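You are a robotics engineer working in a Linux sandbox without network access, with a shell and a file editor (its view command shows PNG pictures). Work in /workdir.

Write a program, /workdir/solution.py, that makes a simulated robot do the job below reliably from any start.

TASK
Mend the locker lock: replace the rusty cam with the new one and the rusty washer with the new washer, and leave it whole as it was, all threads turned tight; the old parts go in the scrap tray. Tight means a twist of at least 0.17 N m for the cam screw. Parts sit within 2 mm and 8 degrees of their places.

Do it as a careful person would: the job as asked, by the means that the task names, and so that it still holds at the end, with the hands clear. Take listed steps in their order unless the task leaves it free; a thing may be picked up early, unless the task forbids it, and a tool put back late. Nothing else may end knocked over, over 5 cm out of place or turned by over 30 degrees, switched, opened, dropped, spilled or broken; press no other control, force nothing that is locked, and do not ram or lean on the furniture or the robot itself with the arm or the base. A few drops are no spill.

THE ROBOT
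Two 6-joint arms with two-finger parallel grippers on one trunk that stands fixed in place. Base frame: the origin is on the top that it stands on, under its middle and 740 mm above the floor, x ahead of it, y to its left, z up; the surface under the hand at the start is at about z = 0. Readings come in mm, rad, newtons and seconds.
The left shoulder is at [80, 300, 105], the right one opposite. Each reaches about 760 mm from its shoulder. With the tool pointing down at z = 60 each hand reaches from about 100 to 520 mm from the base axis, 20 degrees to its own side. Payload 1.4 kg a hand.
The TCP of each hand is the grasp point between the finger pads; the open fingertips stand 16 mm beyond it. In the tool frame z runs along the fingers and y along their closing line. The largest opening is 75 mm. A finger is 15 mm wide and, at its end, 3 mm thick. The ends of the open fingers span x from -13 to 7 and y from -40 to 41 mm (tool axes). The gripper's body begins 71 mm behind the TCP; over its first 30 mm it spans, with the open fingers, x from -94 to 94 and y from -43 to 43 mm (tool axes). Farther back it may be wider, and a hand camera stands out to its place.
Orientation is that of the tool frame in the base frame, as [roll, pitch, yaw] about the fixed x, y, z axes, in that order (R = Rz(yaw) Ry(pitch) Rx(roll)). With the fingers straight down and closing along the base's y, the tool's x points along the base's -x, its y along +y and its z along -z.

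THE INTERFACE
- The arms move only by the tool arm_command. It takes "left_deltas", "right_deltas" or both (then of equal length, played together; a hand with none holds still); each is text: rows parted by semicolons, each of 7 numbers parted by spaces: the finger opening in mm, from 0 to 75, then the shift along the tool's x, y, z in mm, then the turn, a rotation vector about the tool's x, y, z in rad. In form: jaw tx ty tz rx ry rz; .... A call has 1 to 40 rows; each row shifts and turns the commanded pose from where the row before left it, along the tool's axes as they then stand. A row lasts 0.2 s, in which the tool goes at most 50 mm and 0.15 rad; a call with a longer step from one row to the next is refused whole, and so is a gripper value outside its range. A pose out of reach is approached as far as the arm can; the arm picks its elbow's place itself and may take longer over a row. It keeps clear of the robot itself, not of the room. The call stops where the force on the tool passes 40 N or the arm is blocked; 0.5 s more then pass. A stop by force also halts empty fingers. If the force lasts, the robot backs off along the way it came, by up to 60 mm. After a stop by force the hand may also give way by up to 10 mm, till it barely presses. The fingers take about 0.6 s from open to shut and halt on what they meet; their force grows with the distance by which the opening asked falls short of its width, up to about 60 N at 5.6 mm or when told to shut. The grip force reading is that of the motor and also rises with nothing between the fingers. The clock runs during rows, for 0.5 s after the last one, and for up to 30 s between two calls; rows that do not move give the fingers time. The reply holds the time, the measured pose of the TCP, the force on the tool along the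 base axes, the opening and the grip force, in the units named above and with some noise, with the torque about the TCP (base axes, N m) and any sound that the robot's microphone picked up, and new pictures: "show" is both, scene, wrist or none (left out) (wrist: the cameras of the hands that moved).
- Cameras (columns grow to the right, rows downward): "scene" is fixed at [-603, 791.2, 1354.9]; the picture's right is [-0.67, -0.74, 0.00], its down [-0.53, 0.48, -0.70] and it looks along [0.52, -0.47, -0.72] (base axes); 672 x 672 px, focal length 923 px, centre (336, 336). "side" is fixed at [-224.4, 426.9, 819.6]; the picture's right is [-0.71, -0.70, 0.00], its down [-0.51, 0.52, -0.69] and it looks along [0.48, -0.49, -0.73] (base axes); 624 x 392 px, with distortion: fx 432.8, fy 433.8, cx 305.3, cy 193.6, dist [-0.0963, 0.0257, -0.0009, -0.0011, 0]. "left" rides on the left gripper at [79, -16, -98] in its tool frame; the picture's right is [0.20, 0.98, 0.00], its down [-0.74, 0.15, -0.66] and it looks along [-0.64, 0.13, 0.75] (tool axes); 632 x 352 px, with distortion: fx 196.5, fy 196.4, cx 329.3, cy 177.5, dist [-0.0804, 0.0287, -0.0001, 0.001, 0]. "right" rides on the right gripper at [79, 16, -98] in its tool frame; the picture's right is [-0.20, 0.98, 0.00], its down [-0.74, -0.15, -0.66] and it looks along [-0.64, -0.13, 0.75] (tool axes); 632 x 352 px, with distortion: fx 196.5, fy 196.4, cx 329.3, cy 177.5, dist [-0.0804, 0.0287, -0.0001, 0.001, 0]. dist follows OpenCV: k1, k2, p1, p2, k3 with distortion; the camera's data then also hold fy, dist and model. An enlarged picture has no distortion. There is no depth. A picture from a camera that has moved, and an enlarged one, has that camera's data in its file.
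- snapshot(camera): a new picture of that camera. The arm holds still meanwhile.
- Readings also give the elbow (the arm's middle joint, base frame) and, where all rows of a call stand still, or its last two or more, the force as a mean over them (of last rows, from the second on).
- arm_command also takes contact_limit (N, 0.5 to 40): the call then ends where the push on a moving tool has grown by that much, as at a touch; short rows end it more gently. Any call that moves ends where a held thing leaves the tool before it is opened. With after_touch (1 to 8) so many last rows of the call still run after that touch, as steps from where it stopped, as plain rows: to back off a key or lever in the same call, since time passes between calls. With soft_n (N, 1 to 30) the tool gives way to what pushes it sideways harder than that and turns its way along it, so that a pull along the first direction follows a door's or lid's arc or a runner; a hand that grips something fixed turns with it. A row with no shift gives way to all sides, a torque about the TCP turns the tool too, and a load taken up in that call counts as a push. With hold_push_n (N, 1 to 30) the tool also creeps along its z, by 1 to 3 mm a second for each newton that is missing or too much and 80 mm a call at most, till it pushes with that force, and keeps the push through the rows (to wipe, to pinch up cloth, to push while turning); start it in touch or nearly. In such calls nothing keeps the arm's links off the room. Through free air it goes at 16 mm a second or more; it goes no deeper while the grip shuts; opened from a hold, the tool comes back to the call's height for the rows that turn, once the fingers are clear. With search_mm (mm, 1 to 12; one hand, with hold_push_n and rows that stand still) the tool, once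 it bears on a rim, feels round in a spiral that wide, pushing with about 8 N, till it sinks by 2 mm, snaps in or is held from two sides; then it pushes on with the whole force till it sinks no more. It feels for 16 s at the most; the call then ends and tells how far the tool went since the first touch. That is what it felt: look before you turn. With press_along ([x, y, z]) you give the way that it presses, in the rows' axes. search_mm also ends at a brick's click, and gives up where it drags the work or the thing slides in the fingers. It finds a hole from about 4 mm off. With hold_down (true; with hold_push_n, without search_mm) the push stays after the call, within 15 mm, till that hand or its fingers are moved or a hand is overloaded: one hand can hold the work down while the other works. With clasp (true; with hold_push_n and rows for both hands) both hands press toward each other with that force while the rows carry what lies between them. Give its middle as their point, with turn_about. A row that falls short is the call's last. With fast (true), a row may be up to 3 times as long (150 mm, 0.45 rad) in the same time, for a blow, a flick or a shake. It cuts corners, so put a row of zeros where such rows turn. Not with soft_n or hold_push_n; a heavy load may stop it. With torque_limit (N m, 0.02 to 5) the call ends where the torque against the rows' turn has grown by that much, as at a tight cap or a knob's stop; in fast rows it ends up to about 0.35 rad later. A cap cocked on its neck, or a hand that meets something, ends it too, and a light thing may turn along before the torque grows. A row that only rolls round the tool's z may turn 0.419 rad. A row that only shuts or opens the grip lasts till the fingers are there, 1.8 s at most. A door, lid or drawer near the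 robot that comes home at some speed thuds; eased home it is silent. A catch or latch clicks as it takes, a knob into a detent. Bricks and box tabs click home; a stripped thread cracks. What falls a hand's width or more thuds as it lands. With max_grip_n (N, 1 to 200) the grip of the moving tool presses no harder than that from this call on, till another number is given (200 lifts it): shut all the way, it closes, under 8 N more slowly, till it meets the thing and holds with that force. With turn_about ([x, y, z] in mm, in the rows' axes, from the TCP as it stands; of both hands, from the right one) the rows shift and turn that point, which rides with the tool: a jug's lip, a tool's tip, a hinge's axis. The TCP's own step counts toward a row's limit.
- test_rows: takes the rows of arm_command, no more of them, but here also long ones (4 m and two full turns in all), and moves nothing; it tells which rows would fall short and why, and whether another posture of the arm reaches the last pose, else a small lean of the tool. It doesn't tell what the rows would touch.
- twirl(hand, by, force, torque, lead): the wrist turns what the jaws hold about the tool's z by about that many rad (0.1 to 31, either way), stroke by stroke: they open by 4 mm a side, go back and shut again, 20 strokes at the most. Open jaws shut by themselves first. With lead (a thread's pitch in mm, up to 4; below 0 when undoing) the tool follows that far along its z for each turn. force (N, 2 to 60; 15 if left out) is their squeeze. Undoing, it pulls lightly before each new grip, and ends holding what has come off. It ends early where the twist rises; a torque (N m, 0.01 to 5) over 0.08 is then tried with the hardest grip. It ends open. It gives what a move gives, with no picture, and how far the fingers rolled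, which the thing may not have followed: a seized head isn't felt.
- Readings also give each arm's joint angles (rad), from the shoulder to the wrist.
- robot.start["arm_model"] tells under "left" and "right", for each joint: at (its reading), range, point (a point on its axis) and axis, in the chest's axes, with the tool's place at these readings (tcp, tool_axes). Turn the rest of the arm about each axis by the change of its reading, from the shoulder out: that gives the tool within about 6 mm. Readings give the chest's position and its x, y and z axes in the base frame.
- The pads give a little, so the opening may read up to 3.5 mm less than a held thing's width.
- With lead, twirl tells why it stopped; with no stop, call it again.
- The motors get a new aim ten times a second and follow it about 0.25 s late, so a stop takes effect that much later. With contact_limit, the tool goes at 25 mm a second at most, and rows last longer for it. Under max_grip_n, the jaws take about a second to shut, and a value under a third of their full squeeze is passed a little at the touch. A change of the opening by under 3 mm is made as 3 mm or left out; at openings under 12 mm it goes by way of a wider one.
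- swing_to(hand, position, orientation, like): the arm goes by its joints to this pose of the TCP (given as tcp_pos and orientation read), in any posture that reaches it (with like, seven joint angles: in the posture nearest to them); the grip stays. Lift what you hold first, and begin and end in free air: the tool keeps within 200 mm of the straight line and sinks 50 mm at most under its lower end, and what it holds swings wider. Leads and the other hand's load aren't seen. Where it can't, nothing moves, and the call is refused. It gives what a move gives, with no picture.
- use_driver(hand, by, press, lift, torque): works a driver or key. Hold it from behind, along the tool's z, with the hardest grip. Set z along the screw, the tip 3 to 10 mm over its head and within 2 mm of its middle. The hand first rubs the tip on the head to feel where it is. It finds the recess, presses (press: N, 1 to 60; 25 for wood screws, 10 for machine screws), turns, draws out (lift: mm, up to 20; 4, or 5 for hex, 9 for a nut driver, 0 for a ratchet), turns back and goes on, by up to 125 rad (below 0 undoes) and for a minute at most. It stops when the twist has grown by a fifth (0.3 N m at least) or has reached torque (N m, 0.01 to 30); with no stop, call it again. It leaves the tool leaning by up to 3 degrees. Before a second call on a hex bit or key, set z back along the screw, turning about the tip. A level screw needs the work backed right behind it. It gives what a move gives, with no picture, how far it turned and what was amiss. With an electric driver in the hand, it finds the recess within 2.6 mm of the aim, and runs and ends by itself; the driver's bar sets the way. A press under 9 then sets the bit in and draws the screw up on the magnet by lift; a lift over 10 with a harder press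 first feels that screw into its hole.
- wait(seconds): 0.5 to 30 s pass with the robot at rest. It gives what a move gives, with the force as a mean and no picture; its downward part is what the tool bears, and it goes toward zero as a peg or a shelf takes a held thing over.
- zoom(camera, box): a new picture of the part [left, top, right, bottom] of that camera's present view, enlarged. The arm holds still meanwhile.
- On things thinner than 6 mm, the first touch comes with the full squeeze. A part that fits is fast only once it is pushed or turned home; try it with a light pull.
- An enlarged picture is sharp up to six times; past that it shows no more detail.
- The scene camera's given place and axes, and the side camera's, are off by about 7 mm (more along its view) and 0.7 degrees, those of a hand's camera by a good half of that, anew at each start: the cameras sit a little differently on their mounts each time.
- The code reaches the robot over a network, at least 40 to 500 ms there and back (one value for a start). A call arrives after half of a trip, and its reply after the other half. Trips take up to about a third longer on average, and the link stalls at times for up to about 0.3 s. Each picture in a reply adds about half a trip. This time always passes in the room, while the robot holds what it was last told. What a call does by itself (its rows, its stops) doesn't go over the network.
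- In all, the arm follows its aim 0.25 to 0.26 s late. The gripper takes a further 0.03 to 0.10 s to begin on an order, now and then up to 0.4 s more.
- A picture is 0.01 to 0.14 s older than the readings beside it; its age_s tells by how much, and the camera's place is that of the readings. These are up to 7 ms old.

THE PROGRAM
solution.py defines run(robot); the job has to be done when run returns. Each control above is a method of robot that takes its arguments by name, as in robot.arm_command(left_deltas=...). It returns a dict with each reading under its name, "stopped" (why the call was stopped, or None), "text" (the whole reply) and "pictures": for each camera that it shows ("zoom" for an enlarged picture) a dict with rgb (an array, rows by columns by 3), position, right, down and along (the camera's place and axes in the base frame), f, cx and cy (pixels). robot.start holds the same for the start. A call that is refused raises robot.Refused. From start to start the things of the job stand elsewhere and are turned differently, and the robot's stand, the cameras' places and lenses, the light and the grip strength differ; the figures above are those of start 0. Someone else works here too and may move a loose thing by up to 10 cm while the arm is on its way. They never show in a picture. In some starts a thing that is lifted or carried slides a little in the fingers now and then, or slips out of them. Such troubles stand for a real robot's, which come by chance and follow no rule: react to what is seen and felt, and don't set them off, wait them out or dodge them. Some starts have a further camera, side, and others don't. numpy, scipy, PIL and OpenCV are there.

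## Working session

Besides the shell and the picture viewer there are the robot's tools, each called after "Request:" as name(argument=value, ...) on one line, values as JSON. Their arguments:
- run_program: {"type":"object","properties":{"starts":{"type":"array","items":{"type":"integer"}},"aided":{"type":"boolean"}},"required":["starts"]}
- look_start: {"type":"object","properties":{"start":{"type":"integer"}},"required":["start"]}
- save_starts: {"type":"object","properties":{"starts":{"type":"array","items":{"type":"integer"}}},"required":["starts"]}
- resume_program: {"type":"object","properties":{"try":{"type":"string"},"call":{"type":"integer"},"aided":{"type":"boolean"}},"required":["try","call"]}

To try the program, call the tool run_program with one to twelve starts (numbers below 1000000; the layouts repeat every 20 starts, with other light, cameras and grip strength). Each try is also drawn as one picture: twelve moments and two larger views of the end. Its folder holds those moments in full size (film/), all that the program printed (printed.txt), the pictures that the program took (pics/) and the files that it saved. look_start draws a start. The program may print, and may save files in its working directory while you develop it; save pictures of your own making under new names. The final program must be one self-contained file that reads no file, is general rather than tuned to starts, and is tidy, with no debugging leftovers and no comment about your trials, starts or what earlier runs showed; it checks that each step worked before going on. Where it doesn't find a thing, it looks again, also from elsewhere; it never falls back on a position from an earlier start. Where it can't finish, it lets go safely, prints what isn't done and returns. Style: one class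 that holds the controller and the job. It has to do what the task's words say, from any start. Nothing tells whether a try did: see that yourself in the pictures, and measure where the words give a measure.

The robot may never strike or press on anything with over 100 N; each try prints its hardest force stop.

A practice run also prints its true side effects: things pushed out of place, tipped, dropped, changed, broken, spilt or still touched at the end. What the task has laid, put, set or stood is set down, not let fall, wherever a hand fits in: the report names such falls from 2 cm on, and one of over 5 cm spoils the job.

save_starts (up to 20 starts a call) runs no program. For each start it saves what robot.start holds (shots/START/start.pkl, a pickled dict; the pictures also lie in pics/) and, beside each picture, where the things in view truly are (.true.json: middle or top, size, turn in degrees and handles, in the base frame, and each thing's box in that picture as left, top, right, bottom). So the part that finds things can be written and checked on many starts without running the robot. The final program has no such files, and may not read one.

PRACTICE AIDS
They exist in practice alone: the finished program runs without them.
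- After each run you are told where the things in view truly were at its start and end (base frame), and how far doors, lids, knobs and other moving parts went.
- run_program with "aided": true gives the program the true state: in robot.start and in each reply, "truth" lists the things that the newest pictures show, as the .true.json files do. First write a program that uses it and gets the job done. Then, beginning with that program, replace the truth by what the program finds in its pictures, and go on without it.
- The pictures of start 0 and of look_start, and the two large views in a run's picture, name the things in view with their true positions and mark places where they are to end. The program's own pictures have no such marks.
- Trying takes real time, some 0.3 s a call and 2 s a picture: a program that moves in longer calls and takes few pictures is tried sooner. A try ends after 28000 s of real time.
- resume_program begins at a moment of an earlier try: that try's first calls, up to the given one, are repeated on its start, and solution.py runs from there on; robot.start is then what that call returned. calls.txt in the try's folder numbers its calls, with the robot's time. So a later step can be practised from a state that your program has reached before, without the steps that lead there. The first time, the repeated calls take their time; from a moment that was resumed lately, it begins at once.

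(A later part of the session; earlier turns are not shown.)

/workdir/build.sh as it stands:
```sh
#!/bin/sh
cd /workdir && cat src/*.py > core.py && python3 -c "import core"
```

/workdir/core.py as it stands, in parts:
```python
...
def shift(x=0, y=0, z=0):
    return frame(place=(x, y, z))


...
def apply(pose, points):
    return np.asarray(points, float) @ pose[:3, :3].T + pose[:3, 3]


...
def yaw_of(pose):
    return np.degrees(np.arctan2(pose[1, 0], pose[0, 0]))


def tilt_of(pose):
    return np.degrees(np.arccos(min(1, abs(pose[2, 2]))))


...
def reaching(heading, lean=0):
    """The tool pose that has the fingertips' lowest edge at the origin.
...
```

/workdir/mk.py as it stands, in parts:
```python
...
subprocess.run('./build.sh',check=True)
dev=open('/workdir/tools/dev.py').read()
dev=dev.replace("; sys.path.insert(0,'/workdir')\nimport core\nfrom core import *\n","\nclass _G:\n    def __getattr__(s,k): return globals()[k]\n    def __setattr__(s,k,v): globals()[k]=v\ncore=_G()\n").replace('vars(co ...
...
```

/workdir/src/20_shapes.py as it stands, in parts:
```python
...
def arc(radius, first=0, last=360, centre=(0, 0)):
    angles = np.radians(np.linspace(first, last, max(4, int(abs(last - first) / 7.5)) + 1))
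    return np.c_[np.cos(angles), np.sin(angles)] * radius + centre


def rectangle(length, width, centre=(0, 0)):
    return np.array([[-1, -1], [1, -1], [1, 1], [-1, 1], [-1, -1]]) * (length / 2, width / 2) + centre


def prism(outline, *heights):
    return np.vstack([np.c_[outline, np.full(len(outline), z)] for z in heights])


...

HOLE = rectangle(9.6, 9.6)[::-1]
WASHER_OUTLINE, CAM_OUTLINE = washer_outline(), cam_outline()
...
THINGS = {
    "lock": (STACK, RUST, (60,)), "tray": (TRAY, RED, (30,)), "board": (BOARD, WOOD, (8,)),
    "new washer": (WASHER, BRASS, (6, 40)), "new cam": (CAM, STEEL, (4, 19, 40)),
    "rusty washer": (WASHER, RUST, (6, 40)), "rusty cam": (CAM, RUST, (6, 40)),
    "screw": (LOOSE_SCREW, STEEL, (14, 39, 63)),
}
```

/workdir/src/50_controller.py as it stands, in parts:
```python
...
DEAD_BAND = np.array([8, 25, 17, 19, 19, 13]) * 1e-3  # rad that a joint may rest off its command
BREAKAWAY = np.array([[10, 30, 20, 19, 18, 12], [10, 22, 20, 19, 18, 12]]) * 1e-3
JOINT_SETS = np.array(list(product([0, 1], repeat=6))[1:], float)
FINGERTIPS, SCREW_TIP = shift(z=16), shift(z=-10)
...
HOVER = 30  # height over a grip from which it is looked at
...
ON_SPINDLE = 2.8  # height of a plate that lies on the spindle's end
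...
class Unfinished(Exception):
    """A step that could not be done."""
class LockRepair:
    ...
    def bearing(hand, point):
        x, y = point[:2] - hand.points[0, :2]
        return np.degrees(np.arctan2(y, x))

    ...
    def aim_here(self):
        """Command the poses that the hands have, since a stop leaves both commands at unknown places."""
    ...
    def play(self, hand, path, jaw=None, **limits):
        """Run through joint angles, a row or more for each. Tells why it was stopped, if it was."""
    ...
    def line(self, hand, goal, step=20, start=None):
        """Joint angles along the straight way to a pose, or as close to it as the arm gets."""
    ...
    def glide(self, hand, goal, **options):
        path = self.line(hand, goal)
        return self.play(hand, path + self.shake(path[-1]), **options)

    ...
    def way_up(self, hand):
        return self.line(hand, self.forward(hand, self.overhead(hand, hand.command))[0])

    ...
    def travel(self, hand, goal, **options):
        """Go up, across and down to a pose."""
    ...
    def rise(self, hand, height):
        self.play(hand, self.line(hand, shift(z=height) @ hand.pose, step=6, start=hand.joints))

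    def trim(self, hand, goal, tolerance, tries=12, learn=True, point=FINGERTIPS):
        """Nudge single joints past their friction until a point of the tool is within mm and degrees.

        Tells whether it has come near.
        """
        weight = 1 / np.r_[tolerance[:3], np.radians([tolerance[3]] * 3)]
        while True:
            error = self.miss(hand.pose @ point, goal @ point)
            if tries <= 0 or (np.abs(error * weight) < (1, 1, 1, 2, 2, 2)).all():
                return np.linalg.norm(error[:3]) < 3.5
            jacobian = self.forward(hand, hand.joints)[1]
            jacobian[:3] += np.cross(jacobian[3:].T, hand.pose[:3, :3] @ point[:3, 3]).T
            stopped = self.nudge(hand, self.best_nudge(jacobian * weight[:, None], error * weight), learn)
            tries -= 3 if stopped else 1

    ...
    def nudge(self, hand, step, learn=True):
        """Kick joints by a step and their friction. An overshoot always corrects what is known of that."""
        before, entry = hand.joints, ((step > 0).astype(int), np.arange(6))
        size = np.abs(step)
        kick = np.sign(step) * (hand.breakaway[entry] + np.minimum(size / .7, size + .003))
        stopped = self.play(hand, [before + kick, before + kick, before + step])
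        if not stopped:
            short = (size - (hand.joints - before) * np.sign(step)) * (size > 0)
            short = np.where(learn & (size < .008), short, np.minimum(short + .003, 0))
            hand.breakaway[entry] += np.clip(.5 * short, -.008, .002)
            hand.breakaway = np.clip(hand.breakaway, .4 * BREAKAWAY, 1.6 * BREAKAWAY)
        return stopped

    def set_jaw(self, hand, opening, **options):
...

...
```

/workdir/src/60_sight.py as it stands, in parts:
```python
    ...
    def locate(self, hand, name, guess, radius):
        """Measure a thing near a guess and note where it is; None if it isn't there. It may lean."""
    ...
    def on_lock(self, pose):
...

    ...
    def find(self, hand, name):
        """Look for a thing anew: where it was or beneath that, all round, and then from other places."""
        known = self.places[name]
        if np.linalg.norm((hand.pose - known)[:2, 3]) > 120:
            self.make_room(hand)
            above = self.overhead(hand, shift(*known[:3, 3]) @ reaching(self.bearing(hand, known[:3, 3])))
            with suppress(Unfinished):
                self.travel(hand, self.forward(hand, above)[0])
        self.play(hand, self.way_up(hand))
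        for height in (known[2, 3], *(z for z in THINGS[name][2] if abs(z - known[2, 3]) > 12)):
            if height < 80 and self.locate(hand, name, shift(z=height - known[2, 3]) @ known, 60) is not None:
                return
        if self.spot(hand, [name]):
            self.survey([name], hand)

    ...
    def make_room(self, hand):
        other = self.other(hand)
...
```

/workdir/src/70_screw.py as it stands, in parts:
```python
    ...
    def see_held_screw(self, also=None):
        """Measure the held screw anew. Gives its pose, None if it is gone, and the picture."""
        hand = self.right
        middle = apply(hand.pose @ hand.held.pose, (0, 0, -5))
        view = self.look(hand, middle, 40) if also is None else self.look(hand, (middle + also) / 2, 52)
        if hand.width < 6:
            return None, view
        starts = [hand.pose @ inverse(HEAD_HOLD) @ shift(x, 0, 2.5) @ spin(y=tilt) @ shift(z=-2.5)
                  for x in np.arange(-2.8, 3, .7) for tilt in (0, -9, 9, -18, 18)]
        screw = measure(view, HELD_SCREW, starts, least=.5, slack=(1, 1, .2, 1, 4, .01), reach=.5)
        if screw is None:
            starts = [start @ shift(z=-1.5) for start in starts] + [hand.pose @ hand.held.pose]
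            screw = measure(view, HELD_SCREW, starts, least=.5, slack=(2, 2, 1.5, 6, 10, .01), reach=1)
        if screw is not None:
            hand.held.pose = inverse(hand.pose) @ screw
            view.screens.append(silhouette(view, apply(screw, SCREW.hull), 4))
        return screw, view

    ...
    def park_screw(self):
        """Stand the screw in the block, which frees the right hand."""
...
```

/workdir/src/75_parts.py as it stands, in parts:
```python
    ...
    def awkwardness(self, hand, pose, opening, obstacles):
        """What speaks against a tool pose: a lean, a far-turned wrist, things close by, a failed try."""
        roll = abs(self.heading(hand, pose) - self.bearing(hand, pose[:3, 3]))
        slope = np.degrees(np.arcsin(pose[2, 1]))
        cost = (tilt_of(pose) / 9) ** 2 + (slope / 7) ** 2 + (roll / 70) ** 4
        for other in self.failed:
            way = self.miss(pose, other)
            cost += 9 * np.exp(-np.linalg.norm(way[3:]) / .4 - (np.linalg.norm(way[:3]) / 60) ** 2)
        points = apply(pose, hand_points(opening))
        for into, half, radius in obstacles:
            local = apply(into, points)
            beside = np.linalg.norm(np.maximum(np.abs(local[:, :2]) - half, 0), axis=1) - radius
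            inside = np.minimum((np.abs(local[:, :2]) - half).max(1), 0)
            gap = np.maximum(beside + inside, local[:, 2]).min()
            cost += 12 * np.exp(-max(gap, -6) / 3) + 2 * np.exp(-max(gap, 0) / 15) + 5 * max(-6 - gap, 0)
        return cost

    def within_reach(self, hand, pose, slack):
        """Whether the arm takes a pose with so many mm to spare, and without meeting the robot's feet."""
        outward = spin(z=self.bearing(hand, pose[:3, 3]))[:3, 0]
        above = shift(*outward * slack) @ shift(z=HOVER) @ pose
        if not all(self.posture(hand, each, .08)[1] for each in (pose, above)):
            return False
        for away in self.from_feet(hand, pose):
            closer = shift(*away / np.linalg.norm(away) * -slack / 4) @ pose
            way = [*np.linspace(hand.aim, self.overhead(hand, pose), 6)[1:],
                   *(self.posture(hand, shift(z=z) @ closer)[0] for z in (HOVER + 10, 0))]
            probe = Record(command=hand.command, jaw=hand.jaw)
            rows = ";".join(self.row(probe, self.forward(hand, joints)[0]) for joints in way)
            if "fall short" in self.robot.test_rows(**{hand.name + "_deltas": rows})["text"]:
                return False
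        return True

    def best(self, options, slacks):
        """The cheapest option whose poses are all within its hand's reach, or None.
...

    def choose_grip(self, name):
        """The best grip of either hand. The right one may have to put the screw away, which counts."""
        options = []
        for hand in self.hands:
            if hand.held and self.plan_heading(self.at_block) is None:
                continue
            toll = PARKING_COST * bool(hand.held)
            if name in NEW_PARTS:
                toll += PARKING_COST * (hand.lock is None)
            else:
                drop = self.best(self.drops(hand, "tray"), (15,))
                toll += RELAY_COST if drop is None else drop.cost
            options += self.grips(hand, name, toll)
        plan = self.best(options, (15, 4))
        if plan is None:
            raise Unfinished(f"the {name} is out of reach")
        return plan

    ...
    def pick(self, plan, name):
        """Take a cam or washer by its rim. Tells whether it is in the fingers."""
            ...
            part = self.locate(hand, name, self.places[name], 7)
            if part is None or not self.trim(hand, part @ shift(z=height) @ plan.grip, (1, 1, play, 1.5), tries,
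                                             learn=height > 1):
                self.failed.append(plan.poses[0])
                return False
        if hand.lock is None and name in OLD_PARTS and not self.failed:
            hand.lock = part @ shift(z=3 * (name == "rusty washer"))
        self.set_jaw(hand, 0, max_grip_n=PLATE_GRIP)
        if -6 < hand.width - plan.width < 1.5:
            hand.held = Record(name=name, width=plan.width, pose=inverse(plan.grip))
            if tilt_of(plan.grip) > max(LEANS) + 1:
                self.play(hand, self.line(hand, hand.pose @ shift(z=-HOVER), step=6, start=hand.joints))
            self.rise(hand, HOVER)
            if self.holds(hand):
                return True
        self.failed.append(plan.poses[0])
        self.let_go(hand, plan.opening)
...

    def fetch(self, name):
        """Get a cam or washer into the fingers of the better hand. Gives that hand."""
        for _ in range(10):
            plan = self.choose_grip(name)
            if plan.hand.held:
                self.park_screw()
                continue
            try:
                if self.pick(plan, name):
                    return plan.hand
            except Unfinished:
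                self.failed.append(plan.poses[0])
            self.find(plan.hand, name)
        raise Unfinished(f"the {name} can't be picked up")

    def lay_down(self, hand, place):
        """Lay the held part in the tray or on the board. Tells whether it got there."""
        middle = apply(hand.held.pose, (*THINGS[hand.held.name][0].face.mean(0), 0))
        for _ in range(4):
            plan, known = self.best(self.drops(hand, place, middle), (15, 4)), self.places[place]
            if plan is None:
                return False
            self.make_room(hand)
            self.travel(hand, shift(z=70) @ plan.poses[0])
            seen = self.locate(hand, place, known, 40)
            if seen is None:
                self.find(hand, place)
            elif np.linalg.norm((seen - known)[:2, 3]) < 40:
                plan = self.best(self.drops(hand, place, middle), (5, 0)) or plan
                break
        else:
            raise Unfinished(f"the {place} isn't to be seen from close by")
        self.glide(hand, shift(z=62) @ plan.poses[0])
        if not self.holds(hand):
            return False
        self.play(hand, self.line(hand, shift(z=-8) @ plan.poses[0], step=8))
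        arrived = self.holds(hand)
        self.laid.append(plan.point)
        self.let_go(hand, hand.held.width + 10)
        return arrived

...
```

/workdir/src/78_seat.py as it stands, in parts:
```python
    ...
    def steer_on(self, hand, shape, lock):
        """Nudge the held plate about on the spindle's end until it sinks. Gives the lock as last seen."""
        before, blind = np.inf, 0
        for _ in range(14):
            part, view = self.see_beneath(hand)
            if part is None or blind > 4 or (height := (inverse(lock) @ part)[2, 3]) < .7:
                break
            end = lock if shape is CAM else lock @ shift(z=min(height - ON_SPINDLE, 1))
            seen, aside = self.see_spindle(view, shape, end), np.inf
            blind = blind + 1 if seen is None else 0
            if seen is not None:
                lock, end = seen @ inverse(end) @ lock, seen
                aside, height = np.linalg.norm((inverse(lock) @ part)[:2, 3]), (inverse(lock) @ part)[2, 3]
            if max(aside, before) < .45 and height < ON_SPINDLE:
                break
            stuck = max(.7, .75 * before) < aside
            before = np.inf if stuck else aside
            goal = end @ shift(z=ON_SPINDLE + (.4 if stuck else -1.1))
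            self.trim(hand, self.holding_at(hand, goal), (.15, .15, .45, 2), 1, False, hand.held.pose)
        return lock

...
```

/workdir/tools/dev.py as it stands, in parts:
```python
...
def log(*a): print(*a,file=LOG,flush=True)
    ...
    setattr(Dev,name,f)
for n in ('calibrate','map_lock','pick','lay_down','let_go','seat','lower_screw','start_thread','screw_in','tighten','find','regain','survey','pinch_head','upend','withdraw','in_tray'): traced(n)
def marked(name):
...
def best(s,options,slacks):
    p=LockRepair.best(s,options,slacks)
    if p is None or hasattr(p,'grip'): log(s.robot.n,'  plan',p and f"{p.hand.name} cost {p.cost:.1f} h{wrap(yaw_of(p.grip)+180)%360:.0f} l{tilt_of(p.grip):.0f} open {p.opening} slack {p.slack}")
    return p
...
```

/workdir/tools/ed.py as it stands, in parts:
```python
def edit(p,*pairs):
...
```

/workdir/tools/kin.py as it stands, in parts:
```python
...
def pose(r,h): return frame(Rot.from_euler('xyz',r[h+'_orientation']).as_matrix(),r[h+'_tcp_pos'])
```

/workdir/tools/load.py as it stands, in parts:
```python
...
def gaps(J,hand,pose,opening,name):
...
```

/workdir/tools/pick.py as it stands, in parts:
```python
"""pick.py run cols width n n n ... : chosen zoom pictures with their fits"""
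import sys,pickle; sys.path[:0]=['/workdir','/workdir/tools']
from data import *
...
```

```bash
cd /workdir && rm -rf /tmp/src_063 && cp -r src /tmp/src_063 && cat > /tmp/e8.py <<'EOF'
import sys; sys.path.insert(0,'/workdir/tools')
from ed import edit
edit('src/50_controller.py',
("BREAKAWAY = np.array([[10, 30, 20, 19, 18, 12], [10, 22, 20, 19, 18, 12]]) * 1e-3\n",
 "BREAKAWAY = np.array([[10, 28, 21, 19, 19, 13], [10, 20, 14, 19, 19, 12]]) * 1e-3  # backward, forward\n"
 "MID_REACH, LOAD_FRICTION = 340, np.array([0, 5e-5, 0, 0, 0, 0])  # what each mm of reach adds to that\n"),
("""        Tells whether it has come near.
""","""        Tells whether it has come near. If not, the robot may have cut rows short and moved the command.
"""),
("""                return np.linalg.norm(error[:3]) < 3.5
""","""                near = np.linalg.norm(error[:3]) < 3.5
                if not near:
                    self.aim_here()
                return near
"""),
("""        size = np.abs(step)
        kick = np.sign(step) * (hand.breakaway[entry] + np.minimum(size / .7, size + .003))
""","""        size, reach = np.abs(step), np.linalg.norm(hand.pose[:2, 3] - hand.points[0, :2])
        friction = hand.breakaway[entry] + LOAD_FRICTION * (reach - MID_REACH)
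        kick = np.sign(step) * (friction + np.minimum(size / .7, size + .003))
"""),
(".4 * BREAKAWAY, 1.6 * BREAKAWAY",".55 * BREAKAWAY, 1.6 * BREAKAWAY"),
)
edit('src/60_sight.py',
("""        self.play(hand, self.way_up(hand))
""","""        self.play(hand, self.way_up(hand))
        self.aim_here()
"""))
edit('src/70_screw.py',
("for x in np.arange(-2.8, 3, .7) for tilt","for x in np.arange(-6, 4.6, .75) for tilt"))
edit('src/78_seat.py',
("goal = end @ shift(z=ON_SPINDLE + (.4 if stuck else -1.1))",
 "goal = end @ shift(z=np.clip(height, ON_SPINDLE, ON_SPINDLE + 1.4) + .4 if stuck else ON_SPINDLE - 1.1)"))
edit('src/20_shapes.py',
("""HOLE = rectangle(9.6""",'''def gaps(points, obstacle):
    """How far points lie beside an obstacle, and how far above it."""
    into, half, radius = obstacle
    local = apply(into, points)
    outside = np.abs(local[:, :2]) - half
    return np.linalg.norm(np.maximum(outside, 0), axis=1) + np.minimum(outside.max(1), 0) - radius, local[:, 2]


def room(track, obstacles):
    """For each point of a track, how far it is from the obstacles that stand beside its first point."""
    distances = [beside for beside, above in (gaps(track, obstacle) for obstacle in obstacles)
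                 if above[0] < (-10 if beside[0] < 0 else 12)]
    return np.minimum(np.min(distances, 0), 45)


HOLE = rectangle(9.6'''))
edit('src/75_parts.py',
(("        for into, half, radius in obstacles:\n","            cost += 12"),
"""        for obstacle in obstacles:
            gap = np.maximum(*gaps(points, obstacle)).min()
"""),
("for z in (HOVER + 10, 0))]","for z in (HOVER + 10, -slack))]"),
("if -6 < hand.width - plan.width < 1.5:","if -6 < hand.width - plan.width < 0:"),
(("    def choose_grip(","    def choose_grip("),'''    def drags(self, hand, name):
        """The ways for a hand to slide a part out of a tight spot; none if it lies in the open."""
        obstacles = self.obstacles(hand, name)
        middle = apply(self.places[name], (*THINGS[name][0].face.mean(0), 0))
        if self.on_lock(self.places[name]) or room(middle[None], obstacles)[0] > 30:
            return
        way = max(prism(arc(1), 0), key=lambda each: room(middle + np.outer(range(0, 41, 10), each), obstacles).sum())
        for turn, lean, lead in product(range(-120, 121, 20), (0, 10, 20, 30, 40), (5, 11)):
            start = shift(*middle + lead * way) @ reaching(self.bearing(hand, middle) + turn, lean)
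            poses = [start, shift(*40 * way) @ start]
            yield Record(hand=hand, poses=poses,
                         cost=sum(self.awkwardness(hand, pose, 0, obstacles) for pose in poses) + lead / 5)

'''),
(("    def fetch(","    def lay_down("),'''    def drag_clear(self, name):
        """Press on a part that lies in a tight spot with the shut fingertips, and slide it into the open."""
        plan = self.best([way for hand in self.hands if not hand.held for way in self.drags(hand, name)], (8, 0))
        if plan is None:
            return
        hand, known = plan.hand, self.places[name]
        self.make_room(hand)
        self.travel(hand, shift(z=HOVER) @ plan.poses[0], jaw=60)
        part = self.locate(hand, name, known, 40)
        if part is not None and np.linalg.norm((part - known)[:2, 3]) < 20:
            start, end = (shift(*(part - known)[:3, 3]) @ pose for pose in plan.poses)
            self.glide(hand, shift(z=14) @ start, jaw=0)
            self.trim(hand, shift(z=3) @ start, (1.5, 1.5, 1.5, 3), 6)
            path = self.line(hand, shift(z=-12) @ start, step=3, start=hand.joints)
            self.play(hand, path + self.line(hand, shift(z=-12) @ end, step=3, start=path[-1]))
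            self.rise(hand, HOVER)
            self.set_jaw(hand, 60)
            self.failed = []
        self.find(hand, name)

    def fetch(self, name):
        """Get a cam or washer into the fingers of the better hand. Gives that hand."""
        for _ in range(12):
            if len(self.failed) > 1:
                with suppress(Unfinished):
                    self.drag_clear(name)
            plan = self.choose_grip(name)
            if plan.hand.held:
                self.park_screw()
                continue
            try:
                if self.pick(plan, name):
                    return plan.hand
            except Unfinished:
                self.failed.append(plan.poses[0])
            self.find(plan.hand, name)
        raise Unfinished(f"the {name} can't be picked up")

'''),
)
edit('tools/dev.py',("'withdraw','in_tray')","'withdraw','in_tray','drag_clear')"),
("    if p is None or hasattr(p,'grip'):","    if p is not None and len(p.poses)==2 and not hasattr(p,'grip'): log(s.robot.n,'  dragplan',p.hand.name,round(p.cost,1),p.poses[0][:3,3],(p.poses[1]-p.poses[0])[:2,3],round(yaw_of(p.poses[0])),round(tilt_of(p.poses[0])))\n    if p is None or hasattr(p,'grip'):"))
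EOF
python3 /tmp/e8.py && ./build.sh && tools/seg.sh 063_start133 376 560 130 | grep -av "fit OPEN_LOCK OK" | head -150
```

```text
376 let_go ['right', 36] -> w 60.0 35.8 t 632.5
376 seat ['right'] -> True w 60.0 35.8 t 632.5
376 MARK fit_new_new_cam 632.5
379 fit BOARD OK 0.79 0.65 [ 176.98 -160.22 5.99] yaw 54.6 [4. 0.4]
380 fit ? NO 0.64 0.94 [ 208.8 -182.09 40.15] yaw 88.4 [-0.6 1.8]
383 fit LOOSE_SCREW OK 0.88 0.68 [ 204.93 -180.89 16.51] yaw 53.9 [ 5.2 -1.5]
383 find ['right', 'screw'] -> w 60.0 23.8 t 640.3
384 fit ? OK 0.70 0.92 [ 206.09 -184.54 39.36] yaw 90.5 [ 3.2 -1.9]
387 fit LOOSE_SCREW OK 0.65 0.69 [ 206.31 -178.17 19.61] yaw 52.3 [ 4.6 -0.5]
389 trim True 1 [ 0.7 0.7 -9.3] -> [-0.01 0.44 -0.98] [ 1. -1.1 -0.1]
390 fit LOOSE_SCREW OK 0.61 0.69 [ 208.19 -178.61 19.09] yaw 58.4 [ 4.1 -0.4]
395 trim False 5 [ 1.7 0.6 -11.7] -> [ 2.23 0.5 -3.43] [ 1.6 -2.6 -0.1]
396 fit LOOSE_SCREW OK 0.60 0.70 [ 208.58 -179.33 20.78] yaw 56.0 [4.5 0.2]
408 trim False 12 [ 2.9 0.3 -10. ] -> [ 7.08 4.1 -1.67] [ 2. -4.9 -0.1]
408 pinch_head ['.', (83.73)] -> False w 60.0 23.8 t 679.2
411 fit LOOSE_SCREW OK 0.89 0.68 [ 202.61 -179.3 20.88] yaw 55.4 [ 4.2 -2.7]
411 find ['right', 'screw'] -> w 60.0 23.8 t 682.0
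412 fit ? NO 0.69 0.68 [ 202.19 -184.53 39.79] yaw 91.1 [ 1.7 -0.4]
415 fit LOOSE_SCREW OK 0.79 0.69 [ 205.61 -176.43 15.84] yaw 56.3 [ 3.8 -0.8]
418 trim True 2 [ 0.5 1. -9.9] -> [-0.39 0.15 0.55] [ 0.9 -1.2 -0.2]
419 fit LOOSE_SCREW OK 0.70 0.69 [ 207.86 -177.89 15.98] yaw 51.1 [ 5.3 -2.4]
421 trim True 2 [ 1.6 -0.7 -9.6] -> [ 1.34 0.8 -0. ] [ 2. -1.2 0.4]
422 fit LOOSE_SCREW OK 0.72 0.71 [ 209.04 -178.08 17.14] yaw 56.4 [2.9 1. ]
434 trim False 12 [ 2.1 1.4 -7.1] -> [ 4.11 1.25 -0.36] [ 0.6 -3.8 -0.1]
434 pinch_head ['.', (129.52)] -> False w 60.0 23.8 t 716.5
437 fit LOOSE_SCREW OK 0.87 0.68 [ 202.73 -180.02 18.16] yaw 55.3 [ 4.9 -1.5]
437 find ['right', 'screw'] -> w 60.0 23.8 t 719.3
438 fit ? NO 0.61 0.89 [ 202. -179.01 39.83] yaw 90.5 [ 2.9 -0.4]
441 fit LOOSE_SCREW OK 0.80 0.69 [ 205.11 -177.07 15.71] yaw 55.4 [ 3.8 -0.2]
444 trim True 2 [ 0.7 1.3 -9.9] -> [0.31 0.93 0.42] [ 0.9 -1.3 -0. ]
445 fit LOOSE_SCREW OK 0.67 0.70 [ 208.01 -178.06 17.14] yaw 53.8 [ 3.8 -0.3]
447 trim True 2 [ 2.7 0.2 -8.4] -> [-0.17 0.58 -0.26] [ 1.5 -1.4 0.1]
448 fit LOOSE_SCREW OK 0.67 0.71 [ 208.32 -178.02 17.3 ] yaw 59.6 [1.8 1.5]
451 trim True 3 [-0.3 1.2 -8.5] -> [-1.01 0.35 -0.35] [ 1.1 -2.7 -0. ]
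452 pinch_head ['.', (144.37)] -> True w 60.0 9.2 t 741.7
453 MARK take_screw 743.6
456 fit HELD_SCREW OK 0.67 0.26 [ 299.5 -192.52 84.62] yaw 130.2 [ 5.4 -1.7]
458 fit HELD_SCREW OK 0.61 0.30 [ 301.21 -195.75 75.53] yaw 131.0 [-6.6 10.3]
461 trim True 3 [-2.4 4.7 -5.1] -> [-0.32 0.18 0.7 ] [ 9.2 7.8 -0. ]
462 tip [-1.7 0.5 2.4]
463 trim True 1 [ 0.9 -0.3 -0.6] -> [ 2.21 -2.1 2. ] [ 9.2 7.3 -0.6]
464 tip [-0.4 0.5 0.2]
465 trim True 1 [ 1.7 -1.3 1.5] -> [ 1.91 -2.21 1.8 ] [ 9. 7.2 -0.6]
466 tip [-0.1 0.3 0.3]
467 trim True 1 [ 1.6 -1.6 -1. ] -> [ 2.24 -2.74 0.19] [ 9.1 7.1 -1.1]
468 tip [ 0.2 0. -0.3]
469 trim True 1 [ 1.5 -1.9 -1. ] -> [ 1.96 -2.13 -0.69] [ 9.1 7.2 -1.5]
470 tip [-0.1 -0.3 -0.2]
471 trim True 1 [ 1.2 -1.9 -1. ] -> [ 2. -2.66 -0.62] [ 9. 7.3 -1.5]
472 tip [-0.1 -0.3 -0.3]
473 tip [-0.2 -0.3 -0.2]
474 trim True 1 [ 1.5 -1.6 -1. ] -> [ 2.19 -2.46 -0.59] [ 9. 7.4 -1.8]
475 tip [-0.2 -0.5 -0.2]
476 trim True 1 [ 1.4 -1.7 -1. ] -> [ 1.97 -2.02 -0.62] [ 9.1 7.6 -2. ]
477 tip [-0.2 -0.6 -0.1]
478 trim True 1 [ 1.3 -1.7 -1. ] -> [ 1.55 -1.96 -0.7 ] [ 9.1 7.6 -2. ]
479 tip [-0.2 -0.7 -0.2]
480 tip [-0.2 -0.7 -0.1]
481 trim True 1 [ 0.6 -2.5 1.9] -> [ 1.29 -2.48 1.92] [ 9.1 7.5 -1.4]
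482 tip [-0.2 -0.4 -0.1]
483 trim True 1 [ 0.9 -2.3 1.9] -> [ 1.5 -2.61 2.21] [ 9.1 7.4 -1.1]
484 tip [-0.2 0.2 -0.1]
485 trim True 1 [ 1.1 -1.9 -1. ] -> [ 1.42 -2. -0.47] [ 9.3 7.2 -1.1]
486 tip [-0.2 0.2 -0.2]
487 trim True 1 [ 1.1 -1.9 -1. ] -> [ 1.49 -2.61 -0.6 ] [ 9.2 7.2 -1.2]
488 tip [-0.1 0.2 -0.3]
489 trim True 1 [ 1.1 -1.9 -1. ] -> [ 1.42 -2.42 -0.63] [ 9.1 7.2 -1.2]
490 tip [-0.2 0.2 -0.2]
491 tip [-0.1 0.1 -0.2]
492 trim True 1 [ 1.1 -1.2 2. ] -> [ 1.56 -1.89 2.23] [ 8.9 7.1 -1. ]
493 tip [ 0.3 0.1 -0.2]
494 trim True 1 [ 1.2 -1.4 -1. ] -> [ 1.87 -2.34 -0.29] [ 9.2 7. -1.2]
495 tip [ 0.3 0.1 -0.3]
496 trim True 1 [ 1.2 -1.5 -1. ] -> [ 1.87 -2.23 -0.36] [ 9.1 7.1 -1.3]
497 tip [ 0.3 -0. -0.2]
498 trim True 1 [ 1.1 -1.5 -1. ] -> [ 1.44 -2.4 -0.56] [ 9. 7.1 -1.3]
499 tip [ 0.3 -0.2 -0.3]
500 tip [ 0.2 -0.2 -0.2]
501 trim True 1 [ 2.1 -2.7 1.8] -> [ 1.62 -2.44 1.84] [ 9. 7.3 -1.1]
502 tip [-0.2 -0.1 -0.3]
503 trim True 1 [ 1.7 -2.3 -1. ] -> [ 1.81 -2.61 -0.82] [ 9. 7.1 -1.5]
504 tip [-0.7 -0.2 -0.3]
505 trim True 1 [ 1.2 -2. -1. ] -> [ 1.55 -2.94 -0.79] [ 8.9 7. -1.6]
506 tip [-0.7 -0.3 -0.3]
507 trim True 1 [ 1.2 -2. -1. ] -> [ 1.42 -2.73 -0.8 ] [ 9. 7. -1.6]
508 tip [-0.7 -0.3 -0.2]
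509 tip [-0.7 -0.4 -0.2]
510 trim True 1 [ 1.6 -0.9 1.9] -> [ 1.73 -1.61 2.03] [ 8.8 7.2 -1.5]
511 tip [-0.6 -0.5 -0.3]
512 trim True 1 [ 1.6 -1. 2. ] -> [ 2.24 -2.02 2.3 ] [ 8.9 7.1 -1.7]
513 tip [-0.5 -0.5 -0.2]
514 trim True 1 [ 1.6 -1.1 1.9] -> [ 2.22 -2.05 2.4 ] [ 8.8 7.1 -1.7]
515 tip [-0.3 -0.6 -0.1]
516 trim True 1 [ 1.5 -1.3 -1. ] -> [ 1.99 -2.19 -0.36] [ 8.9 7.2 -2.1]
517 tip [-0.3 -0.9 -0.2]
518 trim True 1 [ 1.4 -1.5 -1. ] -> [ 1.81 -2.16 -0.54] [ 8.9 7.3 -2.1]
519 tip [-0.3 -1. -0.2]
520 trim True 1 [ 1.3 -1.5 -1. ] -> [ 1.9 -2.12 -0.64] [ 8.9 7.3 -2.2]
521 tip [-0.3 -1.1 -0.1]
522 tip [-0.3 -1.1 -0.1]
523 trim True 1 [-0.1 -2.9 1.9] -> [ 1.14 -2.49 2.37] [ 9. 7.2 -1.4]
524 tip [-0.1 -0.3 -0.2]
525 trim True 1 [ 0.5 -2.6 1.9] -> [ 1.09 -2.71 2.12] [ 9. 6.9 -0.9]
526 tip [-0.1 0.3 -0.1]
527 trim True 1 [ 0.9 -2.3 1.8] -> [ 1.42 -3.01 2.07] [ 9. 6.9 -0.9]
528 tip [-0.1 0.4 -0.2]
529 trim True 1 [ 1. -2.2 1.9] -> [ 1.48 -2.83 2.15] [ 9. 6.7 -0.4]
530 tip [-0.2 0.8 0.1]
531 trim True 1 [ 1. -1.8 -1. ] -> [ 1.5 -2.62 -0.47] [ 9.2 6.8 -0.4]
532 tip [-0.2 0.8 -0.1]
533 trim True 1 [ 1.1 -1.8 -1. ] -> [ 1.34 -2.53 -0.68] [ 9.1 6.8 -0.5]
534 tip [-0.2 0.8 -0.1]
535 trim True 1 [ 1. -1.8 -1. ] -> [ 1.24 -2.45 -0.92] [ 9.1 6.8 -0.5]
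536 tip [-0.2 0.7 -0.1]
536 lower_screw ['.', '.', (130.44)] -> False w 60.0 9.0 t 840.9
540 fit HELD_SCREW OK 0.67 0.28 [ 297.52 -193. 84.75] yaw 129.1 [ 14.2 -11.3]
542 fit HELD_SCREW OK 0.61 0.27 [ 298.29 -191.91 77.83] yaw 130.4 [ 4.1 -1.5]
545 trim True 3 [ 1.9 -0.7 -6.7] -> [-0.59 0.52 0.47] [ 0.3 -1.9 0.2]
546 tip [-1.2 0.2 3.1]
547 trim True 1 [-1.1 1. -1.8] -> [ 0.1 -0.54 -0.24] [ 0.4 -1.6 0.1]
548 tip [-0.3 0.4 1.9]
549 trim True 1 [-0.3 0.4 -1.5] -> [ 0.04 -1.02 0.76] [ 0.5 -2. -0.6]
550 tip [ 0.7 0.1 -0.1]
551 trim True 1 [-0. -0.5 -1.5] -> [ 0.01 -0.94 0.87] [ 1. -2.2 -1.1]
552 tip [ 0.1 0.1 -1.8]
553 trim True 1 [-0.4 -0.2 -1.5] -> [ 0.41 -0.84 1.03] [ 1.4 -2.5 -1.6]
554 tip [ 0.8 0.5 -3.9]
554 lower_screw ['.', '.', (130.44)] -> True w 60.0 9.0 t 871.3
555 twist -210 {'pull': -9} did -207.3 rise -2.2 w 9.0 0.0 59.1 
560 let_go ['right', 24] -> w 60.0 24.0 t 885.2
560 MARK start_thread 885.2
```

```bash
cd /workdir; ls; wc -l src/*.py; cat mk.py; cat tools/sum.sh; tools/sum.sh 063 | head -80
```

```text
__pycache__
build.sh
core.py
mk.py
pics
runs
shots
solution.py
src
start0
tools
   82 src/10_geometry.py
  177 src/20_shapes.py
  232 src/30_vision.py
  294 src/50_controller.py
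  134 src/60_sight.py
  363 src/70_screw.py
  262 src/75_parts.py
  115 src/78_seat.py
   83 src/90_job.py
 1742 total
"""mk.py [body] : solution.py = snapshot of core.py + dev logging"""
import sys,subprocess
subprocess.run('./build.sh',check=True)
dev=open('/workdir/tools/dev.py').read()
dev=dev.replace("; sys.path.insert(0,'/workdir')\nimport core\nfrom core import *\n","\nclass _G:\n    def __getattr__(s,k): return globals()[k]\n    def __setattr__(s,k,v): globals()[k]=v\ncore=_G()\n").replace('vars(core)','dict(globals())')
body=sys.argv[1] if len(sys.argv)>1 else "def run(robot): go(robot,lambda J:J.run())"
open('/workdir/solution.py','w').write(open('/workdir/core.py').read()+'\n\n'+dev+'\n'+body+'\n')
#!/bin/bash
# sum.sh RUN : one block per start with marks and troubles
for d in /workdir/runs/$1_start*; do echo "== ${d##*start}: $(tail -1 $d/printed.txt | cut -c1-150) [$(tail -1 $d/calls.txt)]"
grep -a "MARK" $d/log.txt | awk '{printf "%s:%s ", $3,$1}' | sed 's/scrap_rusty_/r/g; s/fit_new_new_/n/g; s/_screw//g; s/get_ready/rdy/; s/start_thread/thr/'; echo
grep -a "UNFIN\|STOP\|SOUND\|> False\|regain\|survey" $d/log.txt | grep -av "torque" | cut -c1-110 | head -${2:-8}; done
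== 121: Done: the lock is mended and the old parts are in the tray. [686 1317.3 s arm_command]
rdy:30 unscrew:133 rcam:161 rwasher:202 nwasher:246 park:490 ncam:531 take:556 thr:583 
18 survey ['.', 'right'] ->  w 60.1 60.1 t 26.2
163 pick ['.', 'rusty washer'] -> False w 59.6 8.8 t 375.6
273 STOP stopped in row 4 (left hand): the held thing left the tool; the commanded pose is now the measured on
278 pick ['.', 'new cam'] -> False w 38.1 8.8 t 578.2
444 seat ['left'] -> False w 44.0 8.8 t 823.9
454 regain ['left', 'new cam'] ->  w 59.8 8.8 t 844.0
== 122: Done: the lock is mended and the old parts are in the tray. [424 888.3 s arm_command]
rdy:28 unscrew:134 park:164 rcam:196 rwasher:218 nwasher:263 ncam:304 take:322 thr:341 
== 123: Done: the lock is mended and the old parts are in the tray. [454 855.3 s arm_command]
rdy:35 unscrew:140 rcam:177 rwasher:209 nwasher:255 ncam:319 thr:351 
23 survey ['.', 'right'] ->  w 60.1 60.1 t 29.9
== 125: Done: the lock is mended and the old parts are in the tray. [986 2077.9 s arm_command]
rdy:26 unscrew:130 park:157 rcam:198 rwasher:704 nwasher:766 ncam:827 take:863 thr:889 
168 pick ['.', 'rusty cam'] -> False w 60.0 29.0 t 356.3
220 pick ['.', 'rusty washer'] -> False w 60.0 46.4 t 453.9
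244 pick ['.', 'rusty washer'] -> False w 60.0 46.1 t 493.2
268 pick ['.', 'rusty washer'] -> False w 60.0 45.8 t 532.0
290 pick ['.', 'rusty washer'] -> False w 39.1 45.8 t 580.2
322 lay_down ['right', 'tray'] -> False w 38.9 0.0 t 653.9
326 regain ['right', 'rusty washer'] ->  w 38.9 60.3 t 662.1
326 in_tray ['rusty washer'] -> False w 38.9 60.3 t 662.1
== 126: Stopped, as the screw's thread doesn't catch. Not done: put the screw back and tighten it; check the lock. [418 723.0 s arm_command]
rdy:30 unscrew:144 park:170 rcam:203 rwasher:234 nwasher:296 ncam:341 take:362 
365 lower_screw ['.', '.', np.float64(130.69)] -> False w 60.0 9.1 t 600.5
369 lower_screw ['.', '.', np.float64(130.69)] -> False w 60.0 8.9 t 609.4
373 lower_screw ['.', '.', np.float64(130.69)] -> False w 60.0 8.9 t 618.3
377 lower_screw ['.', '.', np.float64(130.69)] -> False w 60.0 8.9 t 627.5
381 lower_screw ['.', '.', np.float64(130.69)] -> False w 60.0 8.9 t 636.6
385 lower_screw ['.', '.', np.float64(130.69)] -> False w 60.0 8.9 t 645.9
UNFINISHED the screw's thread doesn't catch ['run', 'go', '<lambda>', 'run', 'put_screw_back', 'f', 'start_thr
390 lower_screw ['.', '.', np.float64(118.83)] -> False w 60.0 8.9 t 656.9
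== 127: Stopped, as the new washer can't be picked up. Not done: fit the new washer; fit the new cam; put the screw back and tighten it; check the lock. [605 827.0 s arm_command]
rdy:40 unscrew:136 rcam:166 rwasher:222 park:603 
28 survey ['.', 'right'] ->  w 59.9 59.9 t 33.9
168 pick ['.', 'rusty washer'] -> False w 59.7 9.5 t 351.5
176 survey ['.', 'left'] ->  w 59.7 9.5 t 364.6
193 pick ['.', 'rusty washer'] -> False w 36.7 9.5 t 395.9
241 pick ['.', 'new washer'] -> False w 45.9 9.5 t 480.2
278 pick ['.', 'new washer'] -> False w 45.9 9.5 t 511.0
314 pick ['.', 'new washer'] -> False w 45.9 9.5 t 541.3
350 pick ['.', 'new washer'] -> False w 45.9 9.5 t 573.6
== 128: Done: the lock is mended and the old parts are in the tray. [602 1089.1 s arm_command]
rdy:26 unscrew:137 rcam:215 rwasher:252 park:310 nwasher:367 ncam:462 take:480 thr:503 
159 pick ['.', 'rusty cam'] -> False w 38.2 9.0 t 343.4
394 STOP stopped in row 4 (right hand): the held thing left the tool; the commanded pose is now the measured o
399 seat ['right'] -> False w 41.8 0.7 t 691.3
403 regain ['right', 'new cam'] ->  w 41.8 59.8 t 697.0
== 131: Done: the lock is mended and the old parts are in the tray. [515 1095.0 s arm_command]
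rdy:30 unscrew:139 rcam:168 rwasher:196 nwasher:244 ncam:310 thr:418 
18 survey ['.', 'right'] ->  w 60.0 60.0 t 30.2
395 lower_screw ['.', '.', np.float64(146.4)] -> False w 35.8 9.0 t 781.0
== 133: Done: the lock is mended and the old parts are in the tray. [794 1354.2 s arm_command]
rdy:30 unscrew:135 park:160 rcam:193 rwasher:227 nwasher:318 ncam:376 take:453 thr:560 
408 pinch_head ['.', np.float64(83.73)] -> False w 60.0 23.8 t 679.2
434 pinch_head ['.', np.float64(129.52)] -> False w 60.0 23.8 t 716.5
536 lower_screw ['.', '.', np.float64(130.44)] -> False w 60.0 9.0 t 840.9
688 tighten [] -> False w 60.0 24.0 t 1175.8
726 tighten [] -> False w 60.0 24.0 t 1237.5
770 tighten [] -> False w 60.0 24.0 t 1309.1
== 139: Done: the lock is mended and the old parts are in the tray. [506 1019.8 s arm_command]
rdy:29 unscrew:126 rcam:159 rwasher:190 park:266 nwasher:307 ncam:359 take:377 thr:398 
209 pick ['.', 'new washer'] -> False w 39.2 8.9 t 445.9
237 pick ['.', 'new washer'] -> False w 38.9 8.9 t 491.0
```

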